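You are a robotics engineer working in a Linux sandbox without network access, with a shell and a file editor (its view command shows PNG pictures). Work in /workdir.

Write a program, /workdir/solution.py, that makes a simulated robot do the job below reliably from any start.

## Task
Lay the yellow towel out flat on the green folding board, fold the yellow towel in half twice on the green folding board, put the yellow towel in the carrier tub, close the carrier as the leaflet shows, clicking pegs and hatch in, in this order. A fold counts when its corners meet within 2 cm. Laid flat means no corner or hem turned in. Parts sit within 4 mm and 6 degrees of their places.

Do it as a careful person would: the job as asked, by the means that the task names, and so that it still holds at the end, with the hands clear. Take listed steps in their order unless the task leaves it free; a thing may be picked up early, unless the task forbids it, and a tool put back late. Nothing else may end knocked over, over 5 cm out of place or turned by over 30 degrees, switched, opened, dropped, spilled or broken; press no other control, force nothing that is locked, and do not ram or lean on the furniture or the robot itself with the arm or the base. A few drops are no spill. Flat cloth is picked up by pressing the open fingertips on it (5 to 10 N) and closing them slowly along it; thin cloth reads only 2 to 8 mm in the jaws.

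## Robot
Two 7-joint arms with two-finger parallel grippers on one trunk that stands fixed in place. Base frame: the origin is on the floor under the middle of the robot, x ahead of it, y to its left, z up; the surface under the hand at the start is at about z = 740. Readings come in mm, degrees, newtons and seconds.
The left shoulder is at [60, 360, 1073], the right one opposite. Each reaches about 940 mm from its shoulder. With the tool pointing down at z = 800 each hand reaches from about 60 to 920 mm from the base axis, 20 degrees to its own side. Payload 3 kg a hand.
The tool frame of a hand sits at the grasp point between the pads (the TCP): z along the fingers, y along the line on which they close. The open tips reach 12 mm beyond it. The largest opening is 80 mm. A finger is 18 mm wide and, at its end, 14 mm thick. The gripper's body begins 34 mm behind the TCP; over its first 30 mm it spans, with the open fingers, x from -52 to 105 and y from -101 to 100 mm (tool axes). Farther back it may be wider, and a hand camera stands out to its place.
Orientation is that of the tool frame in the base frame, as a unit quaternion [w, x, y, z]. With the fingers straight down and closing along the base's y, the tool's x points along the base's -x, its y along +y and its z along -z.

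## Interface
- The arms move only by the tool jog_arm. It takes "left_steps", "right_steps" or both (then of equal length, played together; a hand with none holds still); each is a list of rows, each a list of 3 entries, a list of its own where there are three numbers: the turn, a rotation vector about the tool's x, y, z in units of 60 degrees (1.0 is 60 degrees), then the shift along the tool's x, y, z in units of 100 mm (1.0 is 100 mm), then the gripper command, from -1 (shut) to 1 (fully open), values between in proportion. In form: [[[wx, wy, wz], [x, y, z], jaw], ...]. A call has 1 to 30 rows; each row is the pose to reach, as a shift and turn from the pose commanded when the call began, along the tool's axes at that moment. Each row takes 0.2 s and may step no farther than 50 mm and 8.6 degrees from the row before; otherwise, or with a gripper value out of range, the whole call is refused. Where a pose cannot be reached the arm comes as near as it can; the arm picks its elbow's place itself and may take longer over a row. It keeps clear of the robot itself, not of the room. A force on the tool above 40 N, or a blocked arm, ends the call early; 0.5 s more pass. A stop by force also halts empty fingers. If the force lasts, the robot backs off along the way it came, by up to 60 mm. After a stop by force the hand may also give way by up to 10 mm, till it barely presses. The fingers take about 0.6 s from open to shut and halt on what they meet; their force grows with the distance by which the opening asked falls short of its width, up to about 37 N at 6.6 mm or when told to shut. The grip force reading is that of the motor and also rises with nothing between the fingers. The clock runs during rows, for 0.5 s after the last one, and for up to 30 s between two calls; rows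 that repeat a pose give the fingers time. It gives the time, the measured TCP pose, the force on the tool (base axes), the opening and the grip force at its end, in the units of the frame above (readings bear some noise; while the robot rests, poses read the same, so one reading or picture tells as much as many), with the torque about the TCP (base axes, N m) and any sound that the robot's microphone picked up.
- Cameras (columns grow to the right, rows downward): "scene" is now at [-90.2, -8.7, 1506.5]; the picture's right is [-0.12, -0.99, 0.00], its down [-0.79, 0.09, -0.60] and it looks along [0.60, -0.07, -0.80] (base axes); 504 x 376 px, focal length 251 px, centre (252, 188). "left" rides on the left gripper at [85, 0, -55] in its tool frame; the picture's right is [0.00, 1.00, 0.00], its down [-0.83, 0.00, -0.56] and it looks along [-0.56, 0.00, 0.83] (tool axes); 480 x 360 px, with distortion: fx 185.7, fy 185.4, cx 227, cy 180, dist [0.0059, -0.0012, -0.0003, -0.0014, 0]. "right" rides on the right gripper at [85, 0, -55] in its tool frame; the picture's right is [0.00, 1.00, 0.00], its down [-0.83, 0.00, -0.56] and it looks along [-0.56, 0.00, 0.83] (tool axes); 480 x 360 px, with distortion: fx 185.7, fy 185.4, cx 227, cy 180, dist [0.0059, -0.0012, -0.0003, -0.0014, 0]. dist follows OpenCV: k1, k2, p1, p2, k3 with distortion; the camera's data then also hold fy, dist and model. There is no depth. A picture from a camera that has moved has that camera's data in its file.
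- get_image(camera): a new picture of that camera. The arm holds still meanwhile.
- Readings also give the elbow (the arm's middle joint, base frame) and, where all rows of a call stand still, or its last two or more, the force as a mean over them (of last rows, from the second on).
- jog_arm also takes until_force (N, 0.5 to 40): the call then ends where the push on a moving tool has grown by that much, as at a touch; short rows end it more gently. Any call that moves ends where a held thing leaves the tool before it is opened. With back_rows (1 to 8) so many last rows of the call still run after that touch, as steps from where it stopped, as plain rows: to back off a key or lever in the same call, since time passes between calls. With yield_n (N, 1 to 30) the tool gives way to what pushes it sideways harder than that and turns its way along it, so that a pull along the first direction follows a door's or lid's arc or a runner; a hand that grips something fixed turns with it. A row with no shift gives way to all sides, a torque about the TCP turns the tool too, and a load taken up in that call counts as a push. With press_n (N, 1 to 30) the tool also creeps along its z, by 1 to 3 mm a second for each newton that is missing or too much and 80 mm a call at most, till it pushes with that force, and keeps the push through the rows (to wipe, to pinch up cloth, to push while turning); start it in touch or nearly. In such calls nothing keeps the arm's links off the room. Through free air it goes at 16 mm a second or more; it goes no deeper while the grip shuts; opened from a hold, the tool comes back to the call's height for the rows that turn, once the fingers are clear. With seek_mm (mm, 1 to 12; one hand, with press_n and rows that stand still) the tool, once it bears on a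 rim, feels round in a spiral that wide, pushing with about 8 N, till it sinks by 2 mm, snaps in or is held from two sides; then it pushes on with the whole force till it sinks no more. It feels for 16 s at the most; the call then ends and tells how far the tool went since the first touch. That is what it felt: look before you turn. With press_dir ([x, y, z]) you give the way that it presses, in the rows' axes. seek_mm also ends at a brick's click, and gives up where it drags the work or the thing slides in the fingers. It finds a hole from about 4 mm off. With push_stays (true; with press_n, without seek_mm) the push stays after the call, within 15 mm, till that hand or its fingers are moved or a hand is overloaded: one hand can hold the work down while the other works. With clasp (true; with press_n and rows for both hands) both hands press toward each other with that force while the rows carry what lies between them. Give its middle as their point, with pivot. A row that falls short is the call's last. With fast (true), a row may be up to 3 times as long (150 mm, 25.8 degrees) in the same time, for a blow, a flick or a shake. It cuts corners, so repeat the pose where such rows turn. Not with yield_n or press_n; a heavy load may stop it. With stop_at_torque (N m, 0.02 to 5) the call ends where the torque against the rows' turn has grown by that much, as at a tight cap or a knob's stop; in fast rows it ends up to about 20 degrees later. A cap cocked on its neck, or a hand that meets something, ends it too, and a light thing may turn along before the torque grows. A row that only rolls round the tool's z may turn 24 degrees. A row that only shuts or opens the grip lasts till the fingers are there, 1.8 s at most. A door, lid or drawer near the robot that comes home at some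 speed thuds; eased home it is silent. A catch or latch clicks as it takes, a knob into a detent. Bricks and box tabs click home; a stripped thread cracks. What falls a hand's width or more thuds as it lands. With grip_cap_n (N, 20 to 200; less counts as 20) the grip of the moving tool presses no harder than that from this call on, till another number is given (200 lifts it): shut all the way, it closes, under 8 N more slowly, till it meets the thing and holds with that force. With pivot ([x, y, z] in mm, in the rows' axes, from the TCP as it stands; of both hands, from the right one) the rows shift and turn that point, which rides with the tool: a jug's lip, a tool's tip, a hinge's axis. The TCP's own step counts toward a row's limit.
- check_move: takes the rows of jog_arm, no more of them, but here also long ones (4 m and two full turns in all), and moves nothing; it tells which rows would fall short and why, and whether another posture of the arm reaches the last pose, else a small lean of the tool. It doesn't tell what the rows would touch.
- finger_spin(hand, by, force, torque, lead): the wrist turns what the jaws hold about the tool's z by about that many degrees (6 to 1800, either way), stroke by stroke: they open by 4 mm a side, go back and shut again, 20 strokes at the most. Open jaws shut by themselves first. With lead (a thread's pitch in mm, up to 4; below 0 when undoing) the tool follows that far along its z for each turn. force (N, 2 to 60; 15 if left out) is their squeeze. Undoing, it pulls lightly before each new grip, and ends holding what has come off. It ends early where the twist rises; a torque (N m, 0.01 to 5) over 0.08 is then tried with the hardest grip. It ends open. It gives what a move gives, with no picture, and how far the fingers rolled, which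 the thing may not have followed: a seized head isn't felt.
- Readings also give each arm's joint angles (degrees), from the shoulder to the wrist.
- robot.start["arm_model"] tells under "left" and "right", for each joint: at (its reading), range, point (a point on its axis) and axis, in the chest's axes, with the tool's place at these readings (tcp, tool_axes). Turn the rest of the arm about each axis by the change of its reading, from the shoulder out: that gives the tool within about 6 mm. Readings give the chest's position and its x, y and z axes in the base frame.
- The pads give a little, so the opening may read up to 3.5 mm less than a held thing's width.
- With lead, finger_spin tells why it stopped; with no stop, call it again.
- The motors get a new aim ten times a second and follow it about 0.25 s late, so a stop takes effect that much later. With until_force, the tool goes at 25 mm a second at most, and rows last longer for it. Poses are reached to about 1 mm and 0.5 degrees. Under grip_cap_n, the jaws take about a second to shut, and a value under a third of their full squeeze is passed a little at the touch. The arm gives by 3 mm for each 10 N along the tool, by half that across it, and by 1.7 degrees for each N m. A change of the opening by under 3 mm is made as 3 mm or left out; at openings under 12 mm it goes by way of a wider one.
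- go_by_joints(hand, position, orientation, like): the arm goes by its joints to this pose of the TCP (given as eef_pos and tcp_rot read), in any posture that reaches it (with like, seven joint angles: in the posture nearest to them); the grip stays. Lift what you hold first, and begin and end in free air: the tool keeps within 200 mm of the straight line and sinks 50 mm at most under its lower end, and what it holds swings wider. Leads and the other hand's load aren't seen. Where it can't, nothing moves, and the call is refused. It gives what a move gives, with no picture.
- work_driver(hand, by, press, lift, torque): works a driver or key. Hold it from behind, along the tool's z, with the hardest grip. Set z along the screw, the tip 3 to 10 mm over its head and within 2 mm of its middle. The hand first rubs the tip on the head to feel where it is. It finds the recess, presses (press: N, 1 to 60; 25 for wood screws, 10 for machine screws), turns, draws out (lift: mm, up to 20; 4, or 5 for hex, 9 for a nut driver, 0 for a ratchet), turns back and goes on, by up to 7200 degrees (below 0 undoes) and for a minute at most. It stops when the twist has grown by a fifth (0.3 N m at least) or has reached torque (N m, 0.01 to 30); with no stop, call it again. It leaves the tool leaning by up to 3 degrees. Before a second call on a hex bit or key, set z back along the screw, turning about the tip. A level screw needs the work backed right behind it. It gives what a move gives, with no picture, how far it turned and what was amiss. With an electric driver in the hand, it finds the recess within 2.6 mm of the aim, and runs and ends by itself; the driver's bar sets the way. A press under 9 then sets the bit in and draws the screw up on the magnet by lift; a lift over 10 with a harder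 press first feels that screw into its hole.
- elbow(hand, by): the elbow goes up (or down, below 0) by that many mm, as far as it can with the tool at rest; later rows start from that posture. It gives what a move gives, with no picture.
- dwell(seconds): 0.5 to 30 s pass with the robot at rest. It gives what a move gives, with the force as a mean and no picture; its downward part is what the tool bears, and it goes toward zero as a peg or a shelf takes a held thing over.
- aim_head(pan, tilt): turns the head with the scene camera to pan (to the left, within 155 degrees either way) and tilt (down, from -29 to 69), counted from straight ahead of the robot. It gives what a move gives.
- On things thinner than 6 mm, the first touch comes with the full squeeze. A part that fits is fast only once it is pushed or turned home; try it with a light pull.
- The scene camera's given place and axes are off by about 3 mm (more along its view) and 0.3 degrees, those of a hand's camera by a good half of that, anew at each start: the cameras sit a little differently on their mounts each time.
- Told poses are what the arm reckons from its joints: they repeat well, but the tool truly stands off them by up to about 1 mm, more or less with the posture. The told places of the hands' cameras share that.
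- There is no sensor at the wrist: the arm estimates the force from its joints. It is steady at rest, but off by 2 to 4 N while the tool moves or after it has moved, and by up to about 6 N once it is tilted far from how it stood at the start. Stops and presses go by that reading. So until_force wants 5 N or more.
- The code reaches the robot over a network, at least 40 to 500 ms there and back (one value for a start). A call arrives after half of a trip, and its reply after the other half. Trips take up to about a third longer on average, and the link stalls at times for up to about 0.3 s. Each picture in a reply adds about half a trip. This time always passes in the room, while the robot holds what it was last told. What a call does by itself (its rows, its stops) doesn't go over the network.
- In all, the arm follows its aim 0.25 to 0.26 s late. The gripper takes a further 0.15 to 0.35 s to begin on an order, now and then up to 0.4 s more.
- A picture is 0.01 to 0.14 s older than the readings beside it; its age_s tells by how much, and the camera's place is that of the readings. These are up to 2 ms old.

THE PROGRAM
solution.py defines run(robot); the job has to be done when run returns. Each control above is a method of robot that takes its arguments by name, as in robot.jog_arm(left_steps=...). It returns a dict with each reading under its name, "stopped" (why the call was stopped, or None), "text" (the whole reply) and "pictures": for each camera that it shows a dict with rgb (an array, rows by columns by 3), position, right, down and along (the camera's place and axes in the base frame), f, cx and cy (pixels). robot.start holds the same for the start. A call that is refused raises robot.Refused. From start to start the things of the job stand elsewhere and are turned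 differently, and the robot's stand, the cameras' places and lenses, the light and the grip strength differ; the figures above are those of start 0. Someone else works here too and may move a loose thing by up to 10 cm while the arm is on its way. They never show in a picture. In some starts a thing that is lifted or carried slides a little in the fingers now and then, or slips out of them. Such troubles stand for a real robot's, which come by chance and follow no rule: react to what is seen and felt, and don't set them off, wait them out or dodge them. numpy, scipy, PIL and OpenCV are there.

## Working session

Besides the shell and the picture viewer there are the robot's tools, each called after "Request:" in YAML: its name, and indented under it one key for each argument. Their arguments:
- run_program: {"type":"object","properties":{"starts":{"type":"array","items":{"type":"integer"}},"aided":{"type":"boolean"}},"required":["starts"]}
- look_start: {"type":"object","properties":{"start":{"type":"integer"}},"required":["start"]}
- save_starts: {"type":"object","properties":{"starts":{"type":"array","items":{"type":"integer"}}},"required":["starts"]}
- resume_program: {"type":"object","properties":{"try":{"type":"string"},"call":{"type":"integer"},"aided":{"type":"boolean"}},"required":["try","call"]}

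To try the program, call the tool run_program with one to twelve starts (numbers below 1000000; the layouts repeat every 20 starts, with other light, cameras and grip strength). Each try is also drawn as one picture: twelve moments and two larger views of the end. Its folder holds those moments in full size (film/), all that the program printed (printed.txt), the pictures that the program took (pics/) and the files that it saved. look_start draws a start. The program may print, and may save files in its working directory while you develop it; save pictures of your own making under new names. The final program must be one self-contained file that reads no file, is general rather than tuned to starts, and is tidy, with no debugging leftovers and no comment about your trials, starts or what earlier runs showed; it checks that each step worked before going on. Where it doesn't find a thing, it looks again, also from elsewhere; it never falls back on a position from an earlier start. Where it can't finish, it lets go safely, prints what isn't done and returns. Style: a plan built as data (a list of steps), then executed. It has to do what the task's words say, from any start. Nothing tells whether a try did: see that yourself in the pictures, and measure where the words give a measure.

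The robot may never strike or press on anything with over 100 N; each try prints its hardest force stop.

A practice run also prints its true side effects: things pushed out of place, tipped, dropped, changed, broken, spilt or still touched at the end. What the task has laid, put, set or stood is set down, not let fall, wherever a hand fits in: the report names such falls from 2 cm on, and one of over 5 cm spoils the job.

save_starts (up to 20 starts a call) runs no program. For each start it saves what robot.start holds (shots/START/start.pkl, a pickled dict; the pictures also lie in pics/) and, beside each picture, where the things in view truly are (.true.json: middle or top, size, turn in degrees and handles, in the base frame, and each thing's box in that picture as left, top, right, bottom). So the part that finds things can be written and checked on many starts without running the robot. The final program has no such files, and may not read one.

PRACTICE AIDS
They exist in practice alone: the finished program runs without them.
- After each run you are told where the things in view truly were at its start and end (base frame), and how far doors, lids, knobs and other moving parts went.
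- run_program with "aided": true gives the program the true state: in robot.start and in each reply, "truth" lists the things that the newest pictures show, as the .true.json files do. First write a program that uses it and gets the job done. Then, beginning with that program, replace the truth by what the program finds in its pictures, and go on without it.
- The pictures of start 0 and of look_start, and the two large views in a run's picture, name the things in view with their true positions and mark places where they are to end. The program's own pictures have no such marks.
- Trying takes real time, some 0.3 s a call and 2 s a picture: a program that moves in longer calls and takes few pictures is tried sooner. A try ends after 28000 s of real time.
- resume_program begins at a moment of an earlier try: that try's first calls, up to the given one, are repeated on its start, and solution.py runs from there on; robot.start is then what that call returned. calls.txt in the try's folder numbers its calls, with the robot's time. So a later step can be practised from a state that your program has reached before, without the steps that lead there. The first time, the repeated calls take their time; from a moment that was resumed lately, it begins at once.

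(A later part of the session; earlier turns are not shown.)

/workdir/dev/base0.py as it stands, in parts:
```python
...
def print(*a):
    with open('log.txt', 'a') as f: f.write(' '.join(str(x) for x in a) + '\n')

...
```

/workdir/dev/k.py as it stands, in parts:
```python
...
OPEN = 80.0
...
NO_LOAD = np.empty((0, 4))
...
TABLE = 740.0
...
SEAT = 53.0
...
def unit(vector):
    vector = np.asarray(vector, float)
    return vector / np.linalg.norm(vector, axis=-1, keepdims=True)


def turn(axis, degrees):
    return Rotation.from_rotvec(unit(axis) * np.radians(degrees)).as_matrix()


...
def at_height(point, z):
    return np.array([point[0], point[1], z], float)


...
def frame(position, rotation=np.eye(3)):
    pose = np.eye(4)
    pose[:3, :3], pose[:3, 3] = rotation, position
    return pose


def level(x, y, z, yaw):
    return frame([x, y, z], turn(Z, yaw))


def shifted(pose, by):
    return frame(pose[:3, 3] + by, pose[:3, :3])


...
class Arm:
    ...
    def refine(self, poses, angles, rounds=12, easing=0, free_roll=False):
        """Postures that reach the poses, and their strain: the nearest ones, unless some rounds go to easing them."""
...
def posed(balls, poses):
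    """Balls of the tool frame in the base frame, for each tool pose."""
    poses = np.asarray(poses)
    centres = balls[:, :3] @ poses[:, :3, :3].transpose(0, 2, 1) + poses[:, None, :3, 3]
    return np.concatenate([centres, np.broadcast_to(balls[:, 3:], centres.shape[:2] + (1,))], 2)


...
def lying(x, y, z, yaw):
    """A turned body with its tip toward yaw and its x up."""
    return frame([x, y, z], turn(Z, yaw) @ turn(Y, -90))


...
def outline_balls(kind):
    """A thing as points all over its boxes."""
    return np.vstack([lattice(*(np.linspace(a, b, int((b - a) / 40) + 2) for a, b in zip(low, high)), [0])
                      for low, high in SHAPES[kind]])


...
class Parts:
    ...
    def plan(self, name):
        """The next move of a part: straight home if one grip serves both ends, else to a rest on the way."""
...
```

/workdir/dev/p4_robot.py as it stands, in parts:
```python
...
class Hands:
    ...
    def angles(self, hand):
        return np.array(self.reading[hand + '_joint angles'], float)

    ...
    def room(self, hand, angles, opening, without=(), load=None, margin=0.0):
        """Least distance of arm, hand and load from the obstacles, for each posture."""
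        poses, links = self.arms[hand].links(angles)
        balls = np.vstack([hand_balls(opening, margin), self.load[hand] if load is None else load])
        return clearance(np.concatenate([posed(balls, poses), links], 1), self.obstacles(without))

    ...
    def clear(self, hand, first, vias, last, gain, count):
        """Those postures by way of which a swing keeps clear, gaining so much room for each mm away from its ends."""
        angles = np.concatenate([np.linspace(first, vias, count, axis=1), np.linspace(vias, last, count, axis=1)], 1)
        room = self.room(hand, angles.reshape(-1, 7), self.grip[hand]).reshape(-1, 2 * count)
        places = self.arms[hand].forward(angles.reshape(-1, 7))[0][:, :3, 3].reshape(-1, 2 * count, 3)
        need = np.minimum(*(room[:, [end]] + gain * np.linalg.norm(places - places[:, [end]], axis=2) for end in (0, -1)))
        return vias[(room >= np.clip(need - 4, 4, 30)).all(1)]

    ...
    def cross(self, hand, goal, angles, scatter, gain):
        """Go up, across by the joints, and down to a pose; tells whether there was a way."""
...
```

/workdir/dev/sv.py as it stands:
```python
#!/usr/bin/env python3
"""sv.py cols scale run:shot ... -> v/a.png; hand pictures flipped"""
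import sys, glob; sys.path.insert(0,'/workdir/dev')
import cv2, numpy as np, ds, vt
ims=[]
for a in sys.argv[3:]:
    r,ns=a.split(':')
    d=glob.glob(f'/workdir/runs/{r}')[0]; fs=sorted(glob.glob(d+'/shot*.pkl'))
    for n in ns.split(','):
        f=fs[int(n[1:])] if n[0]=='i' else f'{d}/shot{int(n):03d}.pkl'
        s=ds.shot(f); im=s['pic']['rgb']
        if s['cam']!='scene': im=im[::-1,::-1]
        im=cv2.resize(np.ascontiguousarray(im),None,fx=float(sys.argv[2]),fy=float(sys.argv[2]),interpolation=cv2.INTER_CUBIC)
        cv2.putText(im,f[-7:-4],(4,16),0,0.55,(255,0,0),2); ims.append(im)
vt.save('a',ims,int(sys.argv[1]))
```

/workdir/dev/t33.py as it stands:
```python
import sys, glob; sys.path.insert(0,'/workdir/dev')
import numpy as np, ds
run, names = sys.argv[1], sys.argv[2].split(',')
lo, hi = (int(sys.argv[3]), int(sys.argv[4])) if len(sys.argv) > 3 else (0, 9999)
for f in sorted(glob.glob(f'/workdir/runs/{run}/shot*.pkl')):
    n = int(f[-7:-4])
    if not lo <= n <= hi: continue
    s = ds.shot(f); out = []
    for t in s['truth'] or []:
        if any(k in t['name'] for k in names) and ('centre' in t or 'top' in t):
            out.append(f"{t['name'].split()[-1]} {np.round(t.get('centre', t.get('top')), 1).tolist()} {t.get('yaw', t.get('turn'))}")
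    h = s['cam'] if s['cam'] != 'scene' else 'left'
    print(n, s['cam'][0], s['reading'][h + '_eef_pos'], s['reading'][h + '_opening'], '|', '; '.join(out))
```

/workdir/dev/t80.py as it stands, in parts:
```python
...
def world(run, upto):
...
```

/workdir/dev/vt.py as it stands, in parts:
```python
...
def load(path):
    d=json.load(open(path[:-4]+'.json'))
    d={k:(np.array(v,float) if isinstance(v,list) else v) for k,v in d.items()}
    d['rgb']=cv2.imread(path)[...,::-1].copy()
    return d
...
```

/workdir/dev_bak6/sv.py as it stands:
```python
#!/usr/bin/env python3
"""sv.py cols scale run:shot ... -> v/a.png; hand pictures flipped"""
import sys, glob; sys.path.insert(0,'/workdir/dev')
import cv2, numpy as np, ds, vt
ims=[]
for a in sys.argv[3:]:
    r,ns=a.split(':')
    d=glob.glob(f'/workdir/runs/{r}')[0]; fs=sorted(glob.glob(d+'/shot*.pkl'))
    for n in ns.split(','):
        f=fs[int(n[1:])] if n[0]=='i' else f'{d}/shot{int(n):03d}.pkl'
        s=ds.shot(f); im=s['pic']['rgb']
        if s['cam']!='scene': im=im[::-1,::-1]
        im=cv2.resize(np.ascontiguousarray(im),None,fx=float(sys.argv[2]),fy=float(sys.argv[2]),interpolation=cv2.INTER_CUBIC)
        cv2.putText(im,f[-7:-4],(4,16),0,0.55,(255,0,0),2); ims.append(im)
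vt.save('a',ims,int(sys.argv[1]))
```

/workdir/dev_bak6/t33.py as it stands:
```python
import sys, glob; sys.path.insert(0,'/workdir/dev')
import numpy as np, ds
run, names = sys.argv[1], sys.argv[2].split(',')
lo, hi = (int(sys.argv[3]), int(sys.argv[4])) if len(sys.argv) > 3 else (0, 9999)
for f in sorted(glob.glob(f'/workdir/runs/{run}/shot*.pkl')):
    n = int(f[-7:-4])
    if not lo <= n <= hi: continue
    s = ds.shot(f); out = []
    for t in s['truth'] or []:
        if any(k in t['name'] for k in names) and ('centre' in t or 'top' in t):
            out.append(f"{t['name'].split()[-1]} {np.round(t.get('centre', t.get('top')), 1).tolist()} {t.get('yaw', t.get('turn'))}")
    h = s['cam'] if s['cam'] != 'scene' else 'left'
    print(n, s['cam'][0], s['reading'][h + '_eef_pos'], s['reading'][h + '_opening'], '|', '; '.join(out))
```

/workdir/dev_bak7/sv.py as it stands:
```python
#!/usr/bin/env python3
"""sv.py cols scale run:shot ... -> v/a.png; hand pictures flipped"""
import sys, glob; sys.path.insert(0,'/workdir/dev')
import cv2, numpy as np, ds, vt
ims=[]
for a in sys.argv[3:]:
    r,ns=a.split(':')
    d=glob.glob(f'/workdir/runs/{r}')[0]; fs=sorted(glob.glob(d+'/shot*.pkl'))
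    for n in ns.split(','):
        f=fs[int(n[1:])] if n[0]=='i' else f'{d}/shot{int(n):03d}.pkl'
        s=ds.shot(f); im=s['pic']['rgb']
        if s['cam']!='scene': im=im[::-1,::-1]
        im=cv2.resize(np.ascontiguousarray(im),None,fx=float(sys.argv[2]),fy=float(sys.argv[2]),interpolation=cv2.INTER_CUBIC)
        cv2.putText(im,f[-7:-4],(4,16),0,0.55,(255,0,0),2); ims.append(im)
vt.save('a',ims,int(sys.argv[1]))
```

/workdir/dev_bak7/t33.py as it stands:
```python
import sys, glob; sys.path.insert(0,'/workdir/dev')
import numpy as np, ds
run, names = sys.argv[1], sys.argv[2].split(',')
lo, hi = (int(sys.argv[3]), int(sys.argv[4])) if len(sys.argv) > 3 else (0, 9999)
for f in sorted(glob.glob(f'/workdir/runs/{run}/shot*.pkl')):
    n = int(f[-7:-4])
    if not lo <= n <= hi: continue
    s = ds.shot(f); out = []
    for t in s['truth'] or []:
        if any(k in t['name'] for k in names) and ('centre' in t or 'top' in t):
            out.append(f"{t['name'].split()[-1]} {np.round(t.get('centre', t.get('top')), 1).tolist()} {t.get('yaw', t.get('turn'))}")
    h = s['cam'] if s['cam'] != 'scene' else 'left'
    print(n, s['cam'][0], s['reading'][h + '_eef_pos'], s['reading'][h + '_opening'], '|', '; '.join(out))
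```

```bash
cd /workdir/dev; cat > t89.py <<'EOF'
from t80 import *
H,E,P,T=world('062_start157',251)
base=dict(H.things)
for tx,ty in ((448,328),(448,378),(448,428),(498,378),(498,328),(440,315)):
    H.things.clear(); H.things.update(base); H.load={h:NO_LOAD for h in HANDS}; H.grip={h:OPEN for h in HANDS}
    H.things['cover']=level(tx,ty,TABLE+SEAT,0); H.things['tub']=level(tx,ty,TABLE,0)
    H.things['peg near']=lying(tx+100,ty+79,876,-90)
    try: m=P.plan('peg near')
    except Trouble as e: print(e); continue
    if m.goal is not None: 
        H.things['peg near']=m.goal; m=P.plan('peg near')
    h=m.hand; H.load[h]=posed(outline_balls('peg'), [np.linalg.inv(m.grip.pose)])[0]; del H.things['peg near']; H.grip[h]=20
    pose=shifted(m.put.pose,40*Z); arm=H.arms[h]; b=arm.refine(pose[None],m.put.angles[None])[0][0]
    out = unit(at_height(pose[:3, 3] - arm.points[0], 0)); side=np.cross(Z,out)
    print('TUB',tx,ty,h,b.round(),'room',H.room(h,b[None],20))
    for tilt,bend,dr,sd in ((0,999,0,0),(0.1,999,0,0),(.2,999,0,0),(.2,34,1,0),(.2,51,1,0),(.2,42,1,0),(.2,34,.5,0),(.1,34,.5,0),(.1,42,1,0),(.1,51,1,0),(0,0,0,-1),(0,0,0,1),(.1,0,0,-1),(.1,0,0,1),(0,0,0,-2),(0,0,0,2)):
        ang=b[None]; rooms=[]; st=[]
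        for lift in np.arange(4,140,4.):
            p=frame(pose[:3,3]+lift*Z+max(lift-bend,0)*(dr*out+sd*Y), turn(np.cross(out,Z),tilt*lift)@pose[:3,:3])
            ang,(s,)=arm.refine(p[None],ang,6)
            if not np.isfinite(s): break
            rooms.append(H.room(h,ang,20)[0]); st.append(s)
        print('   ',tilt,bend,dr,sd,'lift',lift,'minroom',np.round(min(rooms or [0]),1),'maxstrain',np.round(max(st or [0]),1),ang[0].round())
EOF
python3 t89.py 2>&1 | cut -c1-170
```

```text
PLAN peg near direct 7.2 best 7.2 left home take z [  0 -10  -1] 1.9 put z [  1   0 -10] 5.3 w 20.0 40.0
TUB 448 328 left [ -88.  -13.   84.  159. -144.  -23.  -37.] room [8.]
    0 999 0 0 lift 40.0 minroom 8.0 maxstrain 3.7 [ -69.  -20.   64.  159. -144.  -32.  -36.]
    0.1 999 0 0 lift 56.0 minroom 7.4 maxstrain 3.9 [ -56.  -25.   48.  163. -139.  -32.  -43.]
    0.2 999 0 0 lift 40.0 minroom 6.8 maxstrain 3.4 [ -52.  -22.   43.  165. -137.  -26.  -47.]
    0.2 34 1 0 lift 136.0 minroom 3.2 maxstrain 3.4 [ -41.  -28.   30.  157. -126.  -28.  -55.]
    0.2 51 1 0 lift 40.0 minroom 6.8 maxstrain 3.4 [ -52.  -22.   43.  165. -137.  -26.  -47.]
    0.2 42 1 0 lift 40.0 minroom 6.8 maxstrain 3.4 [ -52.  -22.   43.  165. -137.  -26.  -47.]
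    0.2 34 0.5 0 lift 48.0 minroom 5.2 maxstrain 3.5 [ -50.  -23.   41.  165. -136.  -27.  -48.]
    0.1 34 0.5 0 lift 60.0 minroom 6.9 maxstrain 3.7 [ -57.  -24.   51.  160. -140.  -32.  -42.]
    0.1 42 1 0 lift 60.0 minroom 7.4 maxstrain 3.6 [ -59.  -23.   52.  159. -140.  -32.  -41.]
    0.1 51 1 0 lift 60.0 minroom 7.4 maxstrain 3.9 [ -57.  -24.   49.  161. -140.  -32.  -42.]
    0 0 0 -1 lift 36.0 minroom 8.0 maxstrain 3.7 [ -66.  -21.   70.  158. -141.  -32.  -30.]
    0 0 0 1 lift 48.0 minroom 8.0 maxstrain 3.8 [ -73.  -18.   58.  158. -149.  -32.  -43.]
    0.1 0 0 -1 lift 48.0 minroom 7.4 maxstrain 3.7 [ -54.  -25.   59.  161. -137.  -32.  -33.]
    0.1 0 0 1 lift 68.0 minroom 7.4 maxstrain 3.9 [ -62.  -22.   37.  162. -144.  -32.  -56.]
    0 0 0 -2 lift 32.0 minroom 8.0 maxstrain 3.6 [ -66.  -22.   75.  156. -139.  -32.  -26.]
    0 0 0 2 lift 52.0 minroom 8.0 maxstrain 4.1 [ -83.  -14.   56.  155. -155.  -32.  -48.]
PLAN peg near direct 7.3 best 7.3 left home take z [  0 -10  -1] 1.9 put z [  1   0 -10] 5.4 w 20.0 40.0
TUB 448 378 left [-89.  13.  96. 159. 144. -23.  40.] room [8.]
    0 999 0 0 lift 40.0 minroom 8.0 maxstrain 4.2 [-109.   20.  117.  159.  144.  -32.   40.]
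    0.1 999 0 0 lift 56.0 minroom 7.4 maxstrain 4.7 [-121.   25.  132.  163.  139.  -32.   47.]
    0.2 999 0 0 lift 40.0 minroom 6.8 maxstrain 4.2 [-125.   22.  137.  165.  137.  -26.   51.]
    0.2 34 1 0 lift 136.0 minroom 3.2 maxstrain 4.2 [-136.   28.  151.  158.  126.  -28.   59.]
    0.2 51 1 0 lift 40.0 minroom 6.8 maxstrain 4.2 [-125.   22.  137.  165.  137.  -26.   51.]
    0.2 42 1 0 lift 40.0 minroom 6.8 maxstrain 4.2 [-125.   22.  137.  165.  137.  -26.   51.]
    0.2 34 0.5 0 lift 44.0 minroom 6.0 maxstrain 4.3 [-126.   22.  138.  165.  136.  -26.   51.]
    0.1 34 0.5 0 lift 60.0 minroom 6.9 maxstrain 4.5 [-120.   24.  130.  161.  140.  -32.   45.]
    0.1 42 1 0 lift 60.0 minroom 7.4 maxstrain 4.4 [-118.   23.  129.  160.  140.  -32.   45.]
    0.1 51 1 0 lift 60.0 minroom 7.4 maxstrain 4.6 [-121.   24.  131.  161.  140.  -32.   46.]
    0 0 0 -1 lift 48.0 minroom 8.0 maxstrain 4.4 [-103.   18.  122.  158.  149.  -32.   46.]
    0 0 0 1 lift 36.0 minroom 8.0 maxstrain 4.1 [-112.   21.  112.  158.  141.  -32.   34.]
    0.1 0 0 -1 lift 68.0 minroom 7.4 maxstrain 4.7 [-114.   22.  142.  161.  145.  -32.   59.]
    0.1 0 0 1 lift 48.0 minroom 7.4 maxstrain 4.4 [-124.   26.  123.  162.  136.  -32.   37.]
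    0 0 0 -2 lift 52.0 minroom 8.0 maxstrain 4.7 [-92.  13. 122. 154. 156. -32.  50.]
    0 0 0 2 lift 32.0 minroom 8.0 maxstrain 3.9 [-113.   22.  107.  157.  139.  -32.   30.]
PLAN peg near direct 6.4 best 6.4 left home take z [  0 -10  -1] 1.7 put z [  1   0 -10] 4.7 w 20.0 40.0
TUB 448 428 left [-107.   13.  101.  160.  144.  -21.   27.] room [8.]
    0 999 0 0 lift 52.0 minroom 8.0 maxstrain 4.2 [-126.   23.  122.  159.  144.  -32.   28.]
    0.1 999 0 0 lift 72.0 minroom 7.4 maxstrain 4.9 [-139.   29.  139.  164.  138.  -32.   36.]
    0.2 999 0 0 lift 36.0 minroom 6.8 maxstrain 3.9 [-140.   20.  139.  165.  137.  -22.   37.]
    0.2 34 1 0 lift 136.0 minroom 3.1 maxstrain 4.6 [-154.   27.  156.  158.  126.  -23.   47.]
    0.2 51 1 0 lift 36.0 minroom 6.8 maxstrain 3.9 [-140.   20.  139.  165.  137.  -22.   37.]
    0.2 42 1 0 lift 36.0 minroom 6.8 maxstrain 3.9 [-140.   20.  139.  165.  137.  -22.   37.]
    0.2 34 0.5 0 lift 36.0 minroom 6.8 maxstrain 3.9 [-140.   20.  138.  165.  137.  -22.   37.]
    0.1 34 0.5 0 lift 80.0 minroom 7.1 maxstrain 4.4 [-137.   27.  135.  160.  139.  -32.   33.]
    0.1 42 1 0 lift 84.0 minroom 7.4 maxstrain 4.0 [-134.   25.  131.  156.  140.  -32.   31.]
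    0.1 51 1 0 lift 80.0 minroom 7.4 maxstrain 4.3 [-135.   26.  134.  159.  139.  -32.   32.]
    0 0 0 -1 lift 56.0 minroom 8.0 maxstrain 4.5 [-122.   21.  132.  160.  148.  -32.   37.]
    0 0 0 1 lift 44.0 minroom 8.0 maxstrain 3.8 [-126.   23.  112.  157.  140.  -32.   21.]
    0.1 0 0 -1 lift 84.0 minroom 7.4 maxstrain 5.9 [-133.   26.  156.  164.  145.  -32.   52.]
    0.1 0 0 1 lift 64.0 minroom 7.4 maxstrain 4.1 [-140.   29.  123.  159.  135.  -32.   22.]
    0 0 0 -2 lift 64.0 minroom 8.0 maxstrain 4.9 [-115.   16.  140.  157.  155.  -32.   46.]
    0 0 0 2 lift 36.0 minroom 8.0 maxstrain 3.5 [-123.   24.  104.  155.  138.  -32.   17.]
PLAN peg near direct 5.0 best 5.0 left home take z [  0 -10  -1] 1.7 put z [  1   0 -10] 3.3 w 20.0 40.0
TUB 498 378 left [-70.  13.  77. 152. 143. -23.  40.] room [8.]
    0 999 0 0 lift 56.0 minroom 8.0 maxstrain 3.9 [-103.   16.  110.  150.  150.  -32.   31.]
    0.1 999 0 0 lift 92.0 minroom 7.3 maxstrain 4.0 [-126.   24.  137.  156.  141.  -32.   43.]
    0.2 999 0 0 lift 104.0 minroom 6.8 maxstrain 5.6 [-144.   30.  160.  165.  132.  -25.   57.]
    0.2 34 1 0 lift 136.0 minroom 3.2 maxstrain 4.0 [-141.   19.  153.  150.  129.  -20.   55.]
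    0.2 51 1 0 lift 136.0 minroom 6.8 maxstrain 4.0 [-144.   22.  157.  154.  128.  -21.   57.]
    0.2 42 1 0 lift 136.0 minroom 6.8 maxstrain 4.0 [-143.   20.  155.  152.  129.  -20.   56.]
    0.2 34 0.5 0 lift 136.0 minroom 5.1 maxstrain 5.2 [-147.   28.  162.  160.  128.  -22.   59.]
    0.1 34 0.5 0 lift 96.0 minroom 6.8 maxstrain 3.7 [-120.   20.  129.  150.  143.  -32.   39.]
    0.1 42 1 0 lift 104.0 minroom 7.3 maxstrain 3.7 [-113.   17.  121.  144.  147.  -32.   33.]
    0.1 51 1 0 lift 100.0 minroom 7.3 maxstrain 3.7 [-116.   18.  125.  147.  145.  -32.   36.]
    0 0 0 -1 lift 60.0 minroom 8.0 maxstrain 4.4 [-94.  13. 112. 149. 154. -32.  39.]
    0 0 0 1 lift 52.0 minroom 8.0 maxstrain 3.6 [-106.   18.  103.  149.  148.  -32.   23.]
    0.1 0 0 -1 lift 92.0 minroom 7.3 maxstrain 4.2 [-113.   17.  144.  154.  144.  -32.   60.]
    0.1 0 0 1 lift 80.0 minroom 7.3 maxstrain 3.5 [-129.   25.  122.  153.  140.  -32.   25.]
    0 0 0 -2 lift 60.0 minroom 8.0 maxstrain 5.8 [-74.   8. 102. 145. 160. -32.  44.]
    0 0 0 2 lift 44.0 minroom 8.0 maxstrain 3.2 [-105.   19.   94.  148.  145.  -32.   19.]
PLAN peg near direct 4.5 best 4.1 left [598. 249. 876.] take z [  0   0 -10] 0.0 put z [  0   0 -10] 0.0 w 20.0 40.0
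PLAN peg near direct 2.5 best 2.5 right home take z [ 0 10 -2] 1.5 put z [  2   0 -10] 1.0 w 20.0 40.0
TUB 498 328 right [ 31.  69.  63.  76. -74.  73. -80.] room [8.]
    0 999 0 0 lift 136.0 minroom 8.0 maxstrain 0.8 [ 30.  60.  69.  73. -67.  83. -84.]
    0.1 999 0 0 lift 136.0 minroom 7.7 maxstrain 0.8 [ 21.  57.  71.  87. -75.  67. -74.]
    0.2 999 0 0 lift 136.0 minroom 7.5 maxstrain 0.7 [ 15.  54.  70.  97. -87.  52. -62.]
    0.2 34 1 0 lift 136.0 minroom 7.5 maxstrain 0.7 [ 34.  66.  65.  66. -85.  57. -76.]
    0.2 51 1 0 lift 136.0 minroom 7.5 maxstrain 0.7 [ 30.  64.  65.  72. -85.  56. -73.]
    0.2 42 1 0 lift 136.0 minroom 7.5 maxstrain 0.7 [ 32.  65.  65.  69. -85.  56. -74.]
    0.2 34 0.5 0 lift 136.0 minroom 7.5 maxstrain 0.7 [ 24.  59.  67.  83. -86.  54. -68.]
    0.1 34 0.5 0 lift 136.0 minroom 7.7 maxstrain 0.8 [ 31.  62.  68.  71. -75.  70. -80.]
    0.1 42 1 0 lift 136.0 minroom 7.7 maxstrain 0.9 [ 43.  69.  65.  51. -75.  73. -88.]
    0.1 51 1 0 lift 136.0 minroom 7.7 maxstrain 0.8 [ 40.  67.  66.  56. -75.  72. -86.]
    0 0 0 -1 lift 136.0 minroom 8.0 maxstrain 0.7 [ -1.  49.  81. 108. -64.  74. -79.]
    0 0 0 1 lift 20.0 minroom 8.0 maxstrain 1.3 [ 34.  70.  63.  69. -73.  75. -82.]
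    0.1 0 0 -1 lift 136.0 minroom 7.7 maxstrain 0.7 [ -8.  47.  83. 117. -74.  59. -70.]
    0.1 0 0 1 lift 24.0 minroom 7.8 maxstrain 1.4 [ 34.  69.  63.  71. -74.  73. -81.]
    0 0 0 -2 lift 136.0 minroom 8.0 maxstrain 0.6 [-32.  47.  99. 132. -64.  69. -80.]
    0 0 0 2 lift 12.0 minroom 8.0 maxstrain 1.3 [ 36.  71.  63.  68. -73.  75. -83.]
PLAN peg near direct 7.4 best 7.4 left home take z [  0 -10  -1] 1.9 put z [  1   0 -10] 5.5 w 20.0 40.0
TUB 440 315 left [-75.  13.  99. 160. 143. -23.  58.] room [8.]
    0 999 0 0 lift 40.0 minroom 8.0 maxstrain 4.3 [-93.  20. 118. 160. 143. -32.  58.]
    0.1 999 0 0 lift 52.0 minroom 7.4 maxstrain 4.8 [-104.   25.  132.  164.  138.  -32.   65.]
    0.2 999 0 0 lift 32.0 minroom 6.8 maxstrain 4.2 [-106.   20.  134.  165.  136.  -26.   68.]
    0.2 34 1 0 lift 32.0 minroom 6.8 maxstrain 4.2 [-106.   20.  134.  165.  136.  -26.   68.]
    0.2 51 1 0 lift 32.0 minroom 6.8 maxstrain 4.2 [-106.   20.  134.  165.  136.  -26.   68.]
    0.2 42 1 0 lift 32.0 minroom 6.8 maxstrain 4.2 [-106.   20.  134.  165.  136.  -26.   68.]
    0.2 34 0.5 0 lift 32.0 minroom 6.8 maxstrain 4.2 [-106.   20.  134.  165.  136.  -26.   68.]
    0.1 34 0.5 0 lift 56.0 minroom 7.0 maxstrain 4.6 [-103.   24.  130.  162.  138.  -32.   64.]
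    0.1 42 1 0 lift 56.0 minroom 7.4 maxstrain 4.6 [-102.   23.  129.  161.  138.  -32.   63.]
    0.1 51 1 0 lift 52.0 minroom 7.4 maxstrain 4.8 [-104.   24.  132.  164.  138.  -32.   65.]
    0 0 0 -1 lift 44.0 minroom 8.0 maxstrain 4.2 [-83.  17. 116. 157. 148. -32.  62.]
    0 0 0 1 lift 32.0 minroom 8.0 maxstrain 4.3 [-98.  22. 116. 162. 139. -32.  55.]
    0.1 0 0 -1 lift 64.0 minroom 7.4 maxstrain 4.4 [-94.  19. 136. 159. 143. -32.  73.]
    0.1 0 0 1 lift 44.0 minroom 7.4 maxstrain 5.0 [-110.   27.  127.  165.  134.  -32.   58.]
    0 0 0 -2 lift 48.0 minroom 8.0 maxstrain 4.6 [-66.  12. 107. 151. 155. -32.  63.]
    0 0 0 2 lift 28.0 minroom 8.0 maxstrain 4.3 [-102.   23.  114.  162.  136.  -32.   52.]
```

```bash
cd /workdir/dev; sed -e 's/for tilt,bend,dr,sd in .*/for tilt,bend,dr,sd in ((.1,51,1,.15),(.1,51,1,.2),(.1,51,1,.3),(.12,51,1,.2),(.13,51,1,.15),(.13,42,1,.15),(.12,45,1,.15),(.15,42,1,.1),(.1,34,.5,.1),(.12,34,.6,.1)):/' -e 's/(dr\*out+sd\*Y), turn(np.cross(out,Z),tilt\*lift)/(dr*out), turn(np.cross(out,Z),tilt*lift+sd*max(lift-bend,0))/' -e 's/,(498,378),(498,328),(440,315))/,(498,378),(440,315))/' -e "s/rooms.append(H.room(h,ang,20)\[0\])/rooms.append(clearance(posed(H.load[h],[p]),H.obstacles())[0] if lift>20 else 99)/" t89.py > t90.py; python3 t90.py 2>&1 | cut -c1-170
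```

```text
PLAN peg near direct 7.2 best 7.2 left home take z [  0 -10  -1] 1.9 put z [  1   0 -10] 5.3 w 20.0 40.0
TUB 448 328 left [ -88.  -13.   84.  159. -144.  -23.  -37.] room [8.]
    0.1 51 1 0.15 lift 136.0 minroom 7.4 maxstrain 3.9 [ -41.  -31.   29.  160. -126.  -30.  -56.]
    0.1 51 1 0.2 lift 136.0 minroom 7.4 maxstrain 3.9 [ -34.  -32.   20.  164. -120.  -26.  -64.]
    0.1 51 1 0.3 lift 76.0 minroom 7.4 maxstrain 3.9 [ -46.  -28.   35.  165. -132.  -29.  -53.]
    0.12 51 1 0.2 lift 100.0 minroom 7.3 maxstrain 3.8 [ -40.  -31.   28.  165. -127.  -28.  -57.]
    0.13 51 1 0.15 lift 136.0 minroom 7.2 maxstrain 3.8 [ -34.  -32.   21.  164. -121.  -26.  -63.]
    0.13 42 1 0.15 lift 136.0 minroom 7.2 maxstrain 3.6 [ -31.  -31.   18.  164. -118.  -23.  -67.]
    0.12 45 1 0.15 lift 136.0 minroom 7.3 maxstrain 3.7 [ -35.  -31.   22.  162. -121.  -26.  -62.]
    0.15 42 1 0.1 lift 136.0 minroom 7.1 maxstrain 3.6 [ -35.  -30.   23.  162. -122.  -25.  -62.]
    0.1 34 0.5 0.1 lift 84.0 minroom 6.4 maxstrain 3.9 [ -48.  -29.   38.  163. -135.  -32.  -49.]
    0.12 34 0.6 0.1 lift 136.0 minroom 5.2 maxstrain 3.9 [ -39.  -36.   25.  164. -127.  -31.  -57.]
PLAN peg near direct 7.3 best 7.3 left home take z [  0 -10  -1] 1.9 put z [  1   0 -10] 5.4 w 20.0 40.0
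TUB 448 378 left [-89.  13.  96. 159. 144. -23.  40.] room [8.]
    0.1 51 1 0.15 lift 136.0 minroom 7.4 maxstrain 4.7 [-136.   31.  151.  160.  126.  -30.   59.]
    0.1 51 1 0.2 lift 136.0 minroom 7.4 maxstrain 5.8 [-143.   32.  160.  164.  120.  -26.   68.]
    0.1 51 1 0.3 lift 72.0 minroom 7.4 maxstrain 4.8 [-129.   28.  143.  165.  133.  -30.   55.]
    0.12 51 1 0.2 lift 92.0 minroom 7.2 maxstrain 5.0 [-134.   30.  150.  165.  129.  -29.   59.]
    0.13 51 1 0.15 lift 136.0 minroom 7.2 maxstrain 5.7 [-143.   32.  160.  164.  120.  -26.   67.]
    0.13 42 1 0.15 lift 136.0 minroom 7.2 maxstrain 6.0 [-145.   31.  162.  164.  118.  -23.   71.]
    0.12 45 1 0.15 lift 136.0 minroom 7.2 maxstrain 5.2 [-141.   31.  158.  163.  121.  -26.   66.]
    0.15 42 1 0.1 lift 136.0 minroom 7.1 maxstrain 5.0 [-141.   30.  157.  162.  121.  -26.   65.]
    0.1 34 0.5 0.1 lift 80.0 minroom 6.4 maxstrain 4.9 [-128.   29.  141.  163.  135.  -32.   52.]
    0.12 34 0.6 0.1 lift 136.0 minroom 5.2 maxstrain 5.8 [-138.   36.  155.  164.  126.  -32.   61.]
PLAN peg near direct 6.4 best 6.4 left home take z [  0 -10  -1] 1.7 put z [  1   0 -10] 4.7 w 20.0 40.0
TUB 448 428 left [-107.   13.  101.  160.  144.  -21.   27.] room [8.]
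    0.1 51 1 0.15 lift 136.0 minroom 7.4 maxstrain 4.9 [-153.   31.  155.  160.  126.  -25.   47.]
    0.1 51 1 0.2 lift 132.0 minroom 7.4 maxstrain 7.2 [-160.   32.  163.  165.  120.  -21.   56.]
    0.1 51 1 0.3 lift 72.0 minroom 7.4 maxstrain 4.5 [-146.   27.  147.  165.  133.  -26.   42.]
    0.12 51 1 0.2 lift 84.0 minroom 7.2 maxstrain 4.7 [-149.   29.  150.  165.  131.  -25.   44.]
    0.13 51 1 0.15 lift 132.0 minroom 7.2 maxstrain 7.3 [-160.   32.  163.  165.  121.  -21.   55.]
    0.13 42 1 0.15 lift 124.0 minroom 7.2 maxstrain 7.3 [-161.   30.  163.  165.  120.  -20.   56.]
    0.12 45 1 0.15 lift 136.0 minroom 7.2 maxstrain 7.0 [-160.   30.  163.  163.  120.  -20.   55.]
    0.15 42 1 0.1 lift 136.0 minroom 7.1 maxstrain 6.8 [-161.   30.  163.  163.  121.  -20.   54.]
    0.1 34 0.5 0.1 lift 136.0 minroom 6.6 maxstrain 5.9 [-151.   37.  155.  164.  129.  -30.   45.]
    0.12 34 0.6 0.1 lift 136.0 minroom 5.3 maxstrain 6.4 [-155.   35.  159.  164.  127.  -27.   48.]
PLAN peg near direct 5.0 best 5.0 left home take z [  0 -10  -1] 1.7 put z [  1   0 -10] 3.3 w 20.0 40.0
TUB 498 378 left [-70.  13.  77. 152. 143. -23.  40.] room [8.]
    0.1 51 1 0.15 lift 136.0 minroom 7.3 maxstrain 3.7 [-140.   22.  153.  153.  128.  -22.   57.]
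    0.1 51 1 0.2 lift 132.0 minroom 7.3 maxstrain 5.2 [-150.   23.  163.  159.  119.  -18.   69.]
    0.1 51 1 0.3 lift 100.0 minroom 7.3 maxstrain 5.2 [-150.   22.  163.  162.  121.  -17.   68.]
    0.12 51 1 0.2 lift 116.0 minroom 7.2 maxstrain 5.2 [-150.   22.  163.  160.  121.  -17.   67.]
    0.13 51 1 0.15 lift 128.0 minroom 7.2 maxstrain 4.8 [-150.   22.  163.  158.  123.  -18.   65.]
    0.13 42 1 0.15 lift 120.0 minroom 7.2 maxstrain 4.7 [-150.   20.  163.  157.  123.  -17.   64.]
    0.12 45 1 0.15 lift 136.0 minroom 7.2 maxstrain 5.1 [-151.   21.  163.  157.  119.  -17.   68.]
    0.15 42 1 0.1 lift 136.0 minroom 7.0 maxstrain 4.9 [-151.   21.  163.  156.  121.  -17.   65.]
    0.1 34 0.5 0.1 lift 136.0 minroom 6.4 maxstrain 3.9 [-139.   27.  153.  157.  130.  -27.   55.]
    0.12 34 0.6 0.1 lift 136.0 minroom 5.1 maxstrain 4.2 [-144.   26.  158.  157.  127.  -23.   59.]
PLAN peg near direct 7.4 best 7.4 left home take z [  0 -10  -1] 1.9 put z [  1   0 -10] 5.5 w 20.0 40.0
TUB 440 315 left [-75.  13.  99. 160. 143. -23.  58.] room [8.]
    0.1 51 1 0.15 lift 52.0 minroom 7.4 maxstrain 4.8 [-104.   25.  132.  164.  138.  -32.   66.]
    0.1 51 1 0.2 lift 52.0 minroom 7.4 maxstrain 4.8 [-104.   25.  132.  164.  138.  -32.   66.]
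    0.1 51 1 0.3 lift 64.0 minroom 7.4 maxstrain 5.1 [-110.   27.  140.  165.  134.  -31.   71.]
    0.12 51 1 0.2 lift 60.0 minroom 7.3 maxstrain 5.0 [-109.   26.  138.  165.  135.  -31.   69.]
    0.13 51 1 0.15 lift 52.0 minroom 7.2 maxstrain 4.9 [-107.   25.  135.  165.  136.  -31.   68.]
    0.13 42 1 0.15 lift 116.0 minroom 7.2 maxstrain 5.4 [-122.   31.  155.  165.  121.  -28.   83.]
    0.12 45 1 0.15 lift 136.0 minroom 7.3 maxstrain 5.6 [-124.   32.  157.  164.  118.  -28.   85.]
    0.15 42 1 0.1 lift 44.0 minroom 7.1 maxstrain 4.6 [-106.   23.  135.  165.  136.  -29.   68.]
    0.1 34 0.5 0.1 lift 68.0 minroom 6.5 maxstrain 5.0 [-109.   27.  139.  164.  134.  -32.   69.]
    0.12 34 0.6 0.1 lift 84.0 minroom 5.2 maxstrain 5.2 [-113.   30.  145.  165.  131.  -32.   73.]
```

```bash
cd /workdir; python3 dev/sv.py 3 1 062_start133:330,339,348,356,372,378; cd dev; python3 t33.py 062_start133 'drinking' 320 400 | cut -c1-200; cd ..;  for r in runs/05[5-9]_* runs/06[012]_*; do sed -n '/== stand the bottle/,$p' $r/log.txt | grep -E 'LACK' | head -3| sed -e 's/^LACK\( seek\)* \[[^,]*,[^,]*,\([^]]*\)\].*/\1\2/' | tr '\n' ' '; echo -n '| '; done
```

```text
321 l [487.2, 328.1, 1002.7] 79.6 | bottle [640.0, -365.0, 757.0] -96.0
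326 r [638.7, -364.0, 852.5] 79.6 | bottle [640.0, -365.0, 757.0] -96.0
330 r [609.7, -361.3, 822.5] 79.6 | bottle [640.0, -365.0, 757.0] -96.0
339 r [532.3, 328.2, 963.4] 32.6 | bottle [533.0, 327.0, 935.0] -159.0
348 l [545.2, 327.9, 992.4] 79.6 | bottle [527.0, 343.0, 889.0] -151.0
350 l [487.6, 328.1, 1002.6] 79.6 | bottle [527.0, 343.0, 889.0] -151.0
352 l [486.7, 328.3, 1002.6] 79.6 | bottle [527.0, 343.0, 889.0] -151.0
354 l [527.4, 340.0, 992.0] 79.6 | bottle [527.0, 343.0, 889.0] -151.0
356 l [515.4, 349.1, 978.6] 79.6 | bottle [527.0, 343.0, 889.0] -151.0
358 l [528.0, 349.1, 991.8] 79.6 | bottle [527.0, 343.0, 889.0] -151.0
360 l [487.3, 328.6, 1002.5] 79.6 | bottle [527.0, 343.0, 889.0] -151.0
362 l [528.5, 358.7, 993.0] 79.6 | bottle [527.0, 343.0, 889.0] -151.0
364 l [516.3, 362.2, 978.0] 79.6 | bottle [527.0, 343.0, 889.0] -151.0
372 l [532.6, 327.9, 963.3] 33.4 | bottle [546.0, 306.0, 939.0] -147.0
378 l [545.9, 329.6, 992.6] 80.1 | bottle [551.0, 304.0, 883.0] -146.0
380 l [487.6, 329.0, 1002.4] 80.1 | bottle [551.0, 304.0, 883.0] -146.0
382 l [487.6, 328.0, 1002.6] 80.1 | bottle [551.0, 304.0, 883.0] -146.0
384 l [553.9, 316.8, 977.6] 80.1 | bottle [551.0, 304.0, 883.0] -146.0
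386 l [532.1, 330.1, 948.1] 80.1 | bottle [551.0, 304.0, 883.0] -146.0
| | | | | | | | | | | | | | | | | 8.8 8.8  seek-1.9 | -2. | -4.8 | -2.2 | -1.7 | 0.1 | -1.9 | | -1.2 | 0.1 | -3.2 | | 8.3 8.2  seek-2.4 | 6.8 -2.2 | 7.5 7.4 -4.8 | -1. | | -2.7 | -3. | -5.4 | -0.1 | 3.6 3.5 | 1. | | 
```

View /workdir/v/a.png

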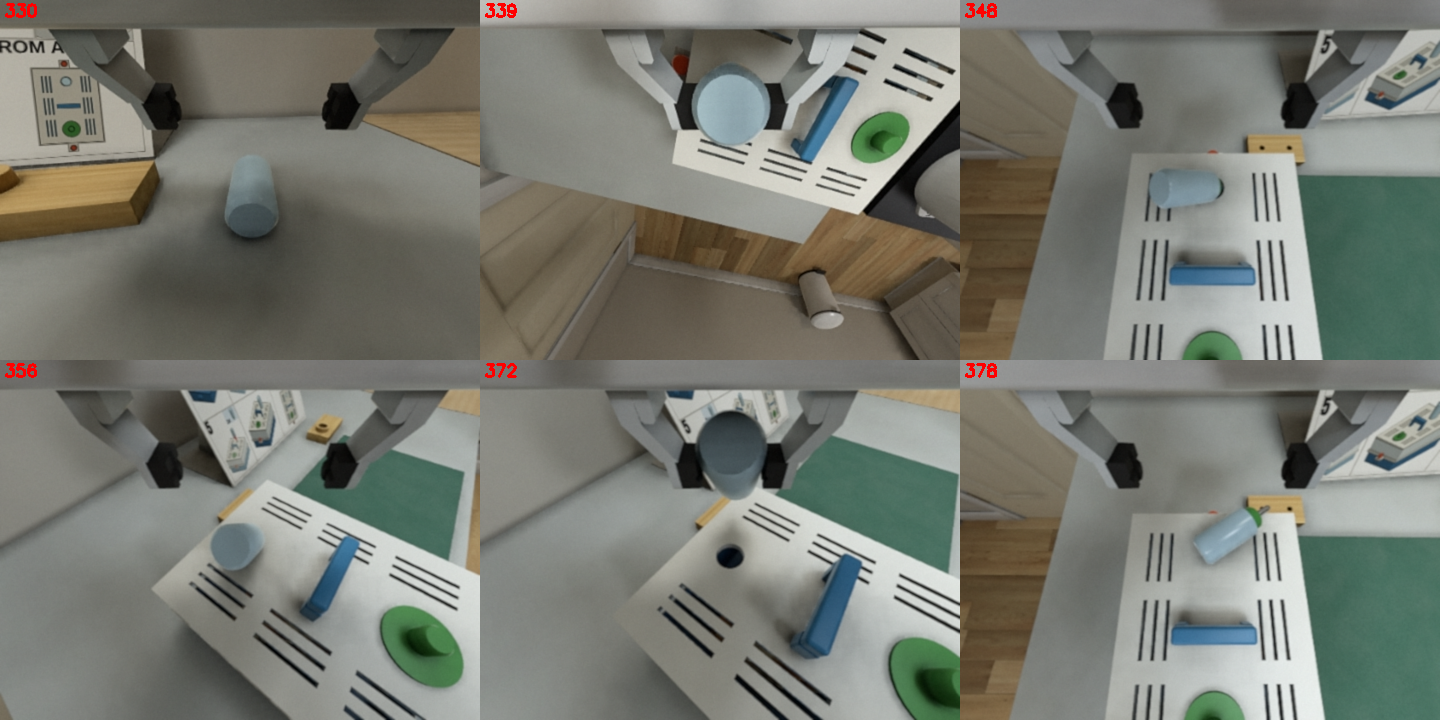

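```bash
cd /workdir; sed -n '/== click the hatch/,$p' runs/062_start140/log.txt | cut -c1-200 | head -60; grep -l 'held thing left' runs/05*/log.txt runs/06*/log.txt | while read f; do echo "$f $(grep -E '^==|TROUBLE.*held thing left' $f | grep -B1 TROUBLE | grep '==' | cut -c4-22 | tr '\n' ';') $(grep END $f | cut -c1-60)"; done
```

```text
== click the hatch in 334
#335 t684 jog l [596.9,328.2,860.] F [0,0,-1] op 79.9 g 0 J [6,26,-3,113,3,61,1]  
#336 t685 jog l [596.7,328.5,894.3] F [0,-2,-1] op 79.9 g 0 J [6,22,-4,113,2,65,2]  
#337 t686 go_ l [487.5,327.9,1002.8] F [2,-1,-2] op 79.9 g 0 J [7,5,-3,120,2,88,2]  
#338 picture left
#339 t690 go_ l [159.7,959.7,1080.7] F [1,-1,-1] op 79.9 g 0 J [-73,10,-8,104,1,66,-2]  
#340 t692 jog r [160.9,-960.4,1080.] F [0,1,-1] op 79.9 g 0 J [-73,10,-8,104,2,66,-2]  
#341 t696 go_ r [670.,-286.4,910.3] F [-1,1,-2] op 79.9 g 0 J [10,31,-5,96,4,70,4]  
#342 t696 jog r [670.1,-285.6,876.3] F [0,-1,-1] op 79.9 g 0 J [10,35,-4,96,5,67,4]  
#343 picture right
PLAN hatch direct 0.2 best 0.2 right home take z [-2,-2,-10] 0.1 put z [1,2,-10] 0.1 w 20.0 40.0
#344 t701 jog r [670.3,-286.2,909.3] F [0,-1,-1] op 79.9 g 0 J [10,32,-4,96,4,70,4]  
#345 t703 go_ r [657.6,-285.4,905.7] F [0,0,-1] op 79.9 g 0 J [10,27,-1,104,-9,62,-28]  
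#346 t704 jog r [658.,-285.2,855.3] F [1,1,0] op 79.9 g 0 J [10,32,-1,104,-10,56,-27]  
#347 picture right
CORR hatch [-0.7,0.4,0.] 0.0 94.4
#348 t705 jog r [656.7,-285.3,855.] F [0,0,-2] op 40.0 g 0 J [10,32,-1,105,-10,56,-27]  
#349 t707 jog r [656.6,-284.6,815.2] F [0,2,-1] op 40.0 g 0 J [10,36,-1,104,-10,53,-26]  {'until_force': 12}
#350 t709 jog r [657.6,-284.4,790.1] F [0,2,-2] op 40.0 g 0 J [10,39,-1,104,-10,50,-26]  {'until_force': 10}
#351 t712 jog r [657.6,-284.4,790.2] F [0,2,-2] op 18.7 g 31 J [10,39,-1,104,-10,50,-26]  
#352 t714 jog r [657.4,-285.2,834.9] F [-1,0,-2] op 18.7 g 31 J [10,34,0,105,-10,54,-27]  
#353 t716 jog r [657.5,-284.3,903.2] F [1,0,-1] op 18.7 g 31 J [10,27,0,104,-9,62,-28]  
#354 t719 go_ r [538.8,163.,952.7] F [-1,0,-1] op 0.0 g 23 J [54,30,-6,97,-10,42,-130] like [66, 34, 0, 88, 2, 44, -188] 
    | heard: thud
    | stopped (right hand): the held thing left the tool; the commanded pose is now the measured one
TROUBLE Trouble('the right hand was stopped (right hand): the held thing left the tool; the commanded pose is now the measured one') 
#355 t720 jog r [537.9,162.5,953.2] F [1,0,0] op 40.0 g 0 J [55,30,-6,98,-11,42,-129]  
#356 t722 jog r [539.4,162.6,997.8] F [-1,1,-2] op 40.0 g 0 J [54,27,-5,95,-10,48,-131]  
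== click the hatch in 356
#357 t725 go_ r [693.4,-551.8,1040.3] F [1,0,-1] op 40.0 g 0 J [-12,18,-5,100,-4,57,-66]  
#358 t729 go_ r [160.4,-960.,1080.4] F [1,-2,-1] op 40.0 g 0 J [-74,10,-6,104,1,66,-2]  
#359 t732 go_ l [485.1,327.3,1002.7] F [0,0,-2] op 79.9 g 0 J [4,5,0,121,2,88,3]  
#360 picture left
#361 t736 go_ l [160.4,960.,1079.4] F [0,0,1] op 79.9 g 0 J [-71,10,-10,104,2,66,-2]  
#362 picture scene
#363 t739 go_ l [528.1,592.2,993.6] F [0,1,-2] op 79.9 g 0 J [-17,7,-5,120,-14,66,-18]  
#364 t741 go_ l [445.5,168.7,930.9] F [0,-1,-2] op 79.9 g 0 J [34,4,3,136,-30,65,-35]  
#365 t743 jog l [445.2,169.2,846.5] F [1,-1,-1] op 79.9 g 0 J [37,15,-2,136,-33,56,-30]  
#366 picture left
#367 t744 jog l [444.3,170.1,914.9] F [1,-1,-3] op 79.9 g 0 J [37,6,-1,136,-30,64,-34]  
#368 t746 go_ l [548.8,230.7,1046.1] F [-1,-2,-3] op 79.9 g 0 J [25,2,-11,118,4,74,12]  
#369 picture left
#370 t750 go_ l [160.,960.2,1080.6] F [2,-1,0] op 79.9 g 0 J [-74,10,-7,104,1,66,-1]  
#371 t752 jog r [159.7,-959.7,1080.] F [1,0,0] op 79.9 g 0 J [-74,10,-6,104,1,66,-2]  
#372 t756 go_ r [549.,-229.5,1045.9] F [0,0,0] op 79.9 g 0 J [10,2,3,117,3,74,12] like [19, 2, -5, 117, 4, 74, 12] 
#373 picture right
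#374 t759 go_ r [159.9,-960.4,1079.9] F [2,0,-2] op 79.9 g 0 J [-72,10,-10,104,2,66,-2]  
#375 t762 go_ l [679.7,365.2,1046.3] F [0,2,-1] op 79.9 g 0 J [3,21,-2,91,-6,80,-27]  
#376 picture left
#377 t766 go_ l [160.9,959.9,1079.5] F [0,-1,1] op 79.9 g 0 J [-72,10,-8,104,2,65,-2]  
#378 t770 go_ r [679.4,-366.4,1045.8] F [0,1,-1] op 79.9 g 0 J [3,21,-2,91,-6,80,-27]  
#379 picture right
#380 t774 go_ r [160.8,-959.8,1079.8] F [-1,0,-1] op 79.9 g 0 J [-74,10,-7,104,2,66,-2]  
#381 t777 go_ l [645.6,667.8,1069.4] F [1,0,-1] op 79.9 g 0 J [-23,25,-7,84,6,78,10]  
#382 t780 go_ l [687.6,60.1,1045.9] F [2,0,-2] op 79.9 g 0 J [27,39,-6,63,9,91,22]  
#383 picture left
#384 t783 go_ l [645.1,667.8,1069.3] F [0,0,0] op 79.9 g 0 J [-24,25,-5,84,5,79,10]  
#385 t786 go_ l [161.6,959.7,1080.6] F [0,-1,-1] op 79.9 g 0 J [-74,10,-7,104,1,66,-2]  
#386 t789 go_ r [645.1,-669.,1069.4] F [0,-1,-2] op 79.9 g 0 J [-24,25,-6,83,5,79,10]  
#387 t791 go_ r [687.5,-60.3,1045.2] F [-2,-1,-2] op 79.9 g 0 J [28,39,-6,63,9,91,22]  
runs/052_start105/log.txt  END 187 407.1 []
runs/052_start107/log.txt  END 190 427.3 []
runs/052_start111/log.txt  END 223 482.2 []
runs/052_start115/log.txt  END 452 820.5 ['bring the corners of the second fold togethe
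runs/052_start122/log.txt  END 206 470.1 []
runs/052_start94/log.txt  END 185 397.9 []
runs/052_start97/log.txt  END 241 480.9 []
runs/060_start100/log.txt  END 168 395.1 []
runs/060_start103/log.txt  END 174 354.5 []
runs/060_start115/log.txt  END 173 376.4 []
runs/061_start123/log.txt  END 363 755.6 []
runs/061_start125/log.txt click the far peg i;click the hatch in ;stand the bottle in; END 436 941.0 []
runs/061_start128/log.txt  END 370 746.9 []
runs/061_start130/log.txt set the cover on th; END 409 860.7 []
runs/061_start136/log.txt  END 367 849.4 []
runs/061_start138/log.txt  END 351 779.0 []
runs/061_start139/log.txt  END 361 706.2 []
runs/062_start124/log.txt  END 380 811.2 []
runs/062_start133/log.txt  END 396 895.1 ['stand the bottle in the cover', 'take the ha
runs/062_start138/log.txt  END 359 788.3 []
runs/062_start140/log.txt set the cover on th;set the cover on th;click the hatch in ; END 481 976.6 ['click the hatch in', 'stand the bottle in th
runs/062_start141/log.txt click the far peg i; END 382 761.6 []
runs/062_start146/log.txt  END 391 794.7 []
runs/062_start147/log.txt  END 390 916.2 []
runs/062_start149/log.txt  END 331 786.4 []
runs/062_start155/log.txt set the cover on th;click the far peg i; END 439 845.1 []
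runs/062_start157/log.txt  END 440 878.2 ['click the near peg in', 'click the far peg i
```

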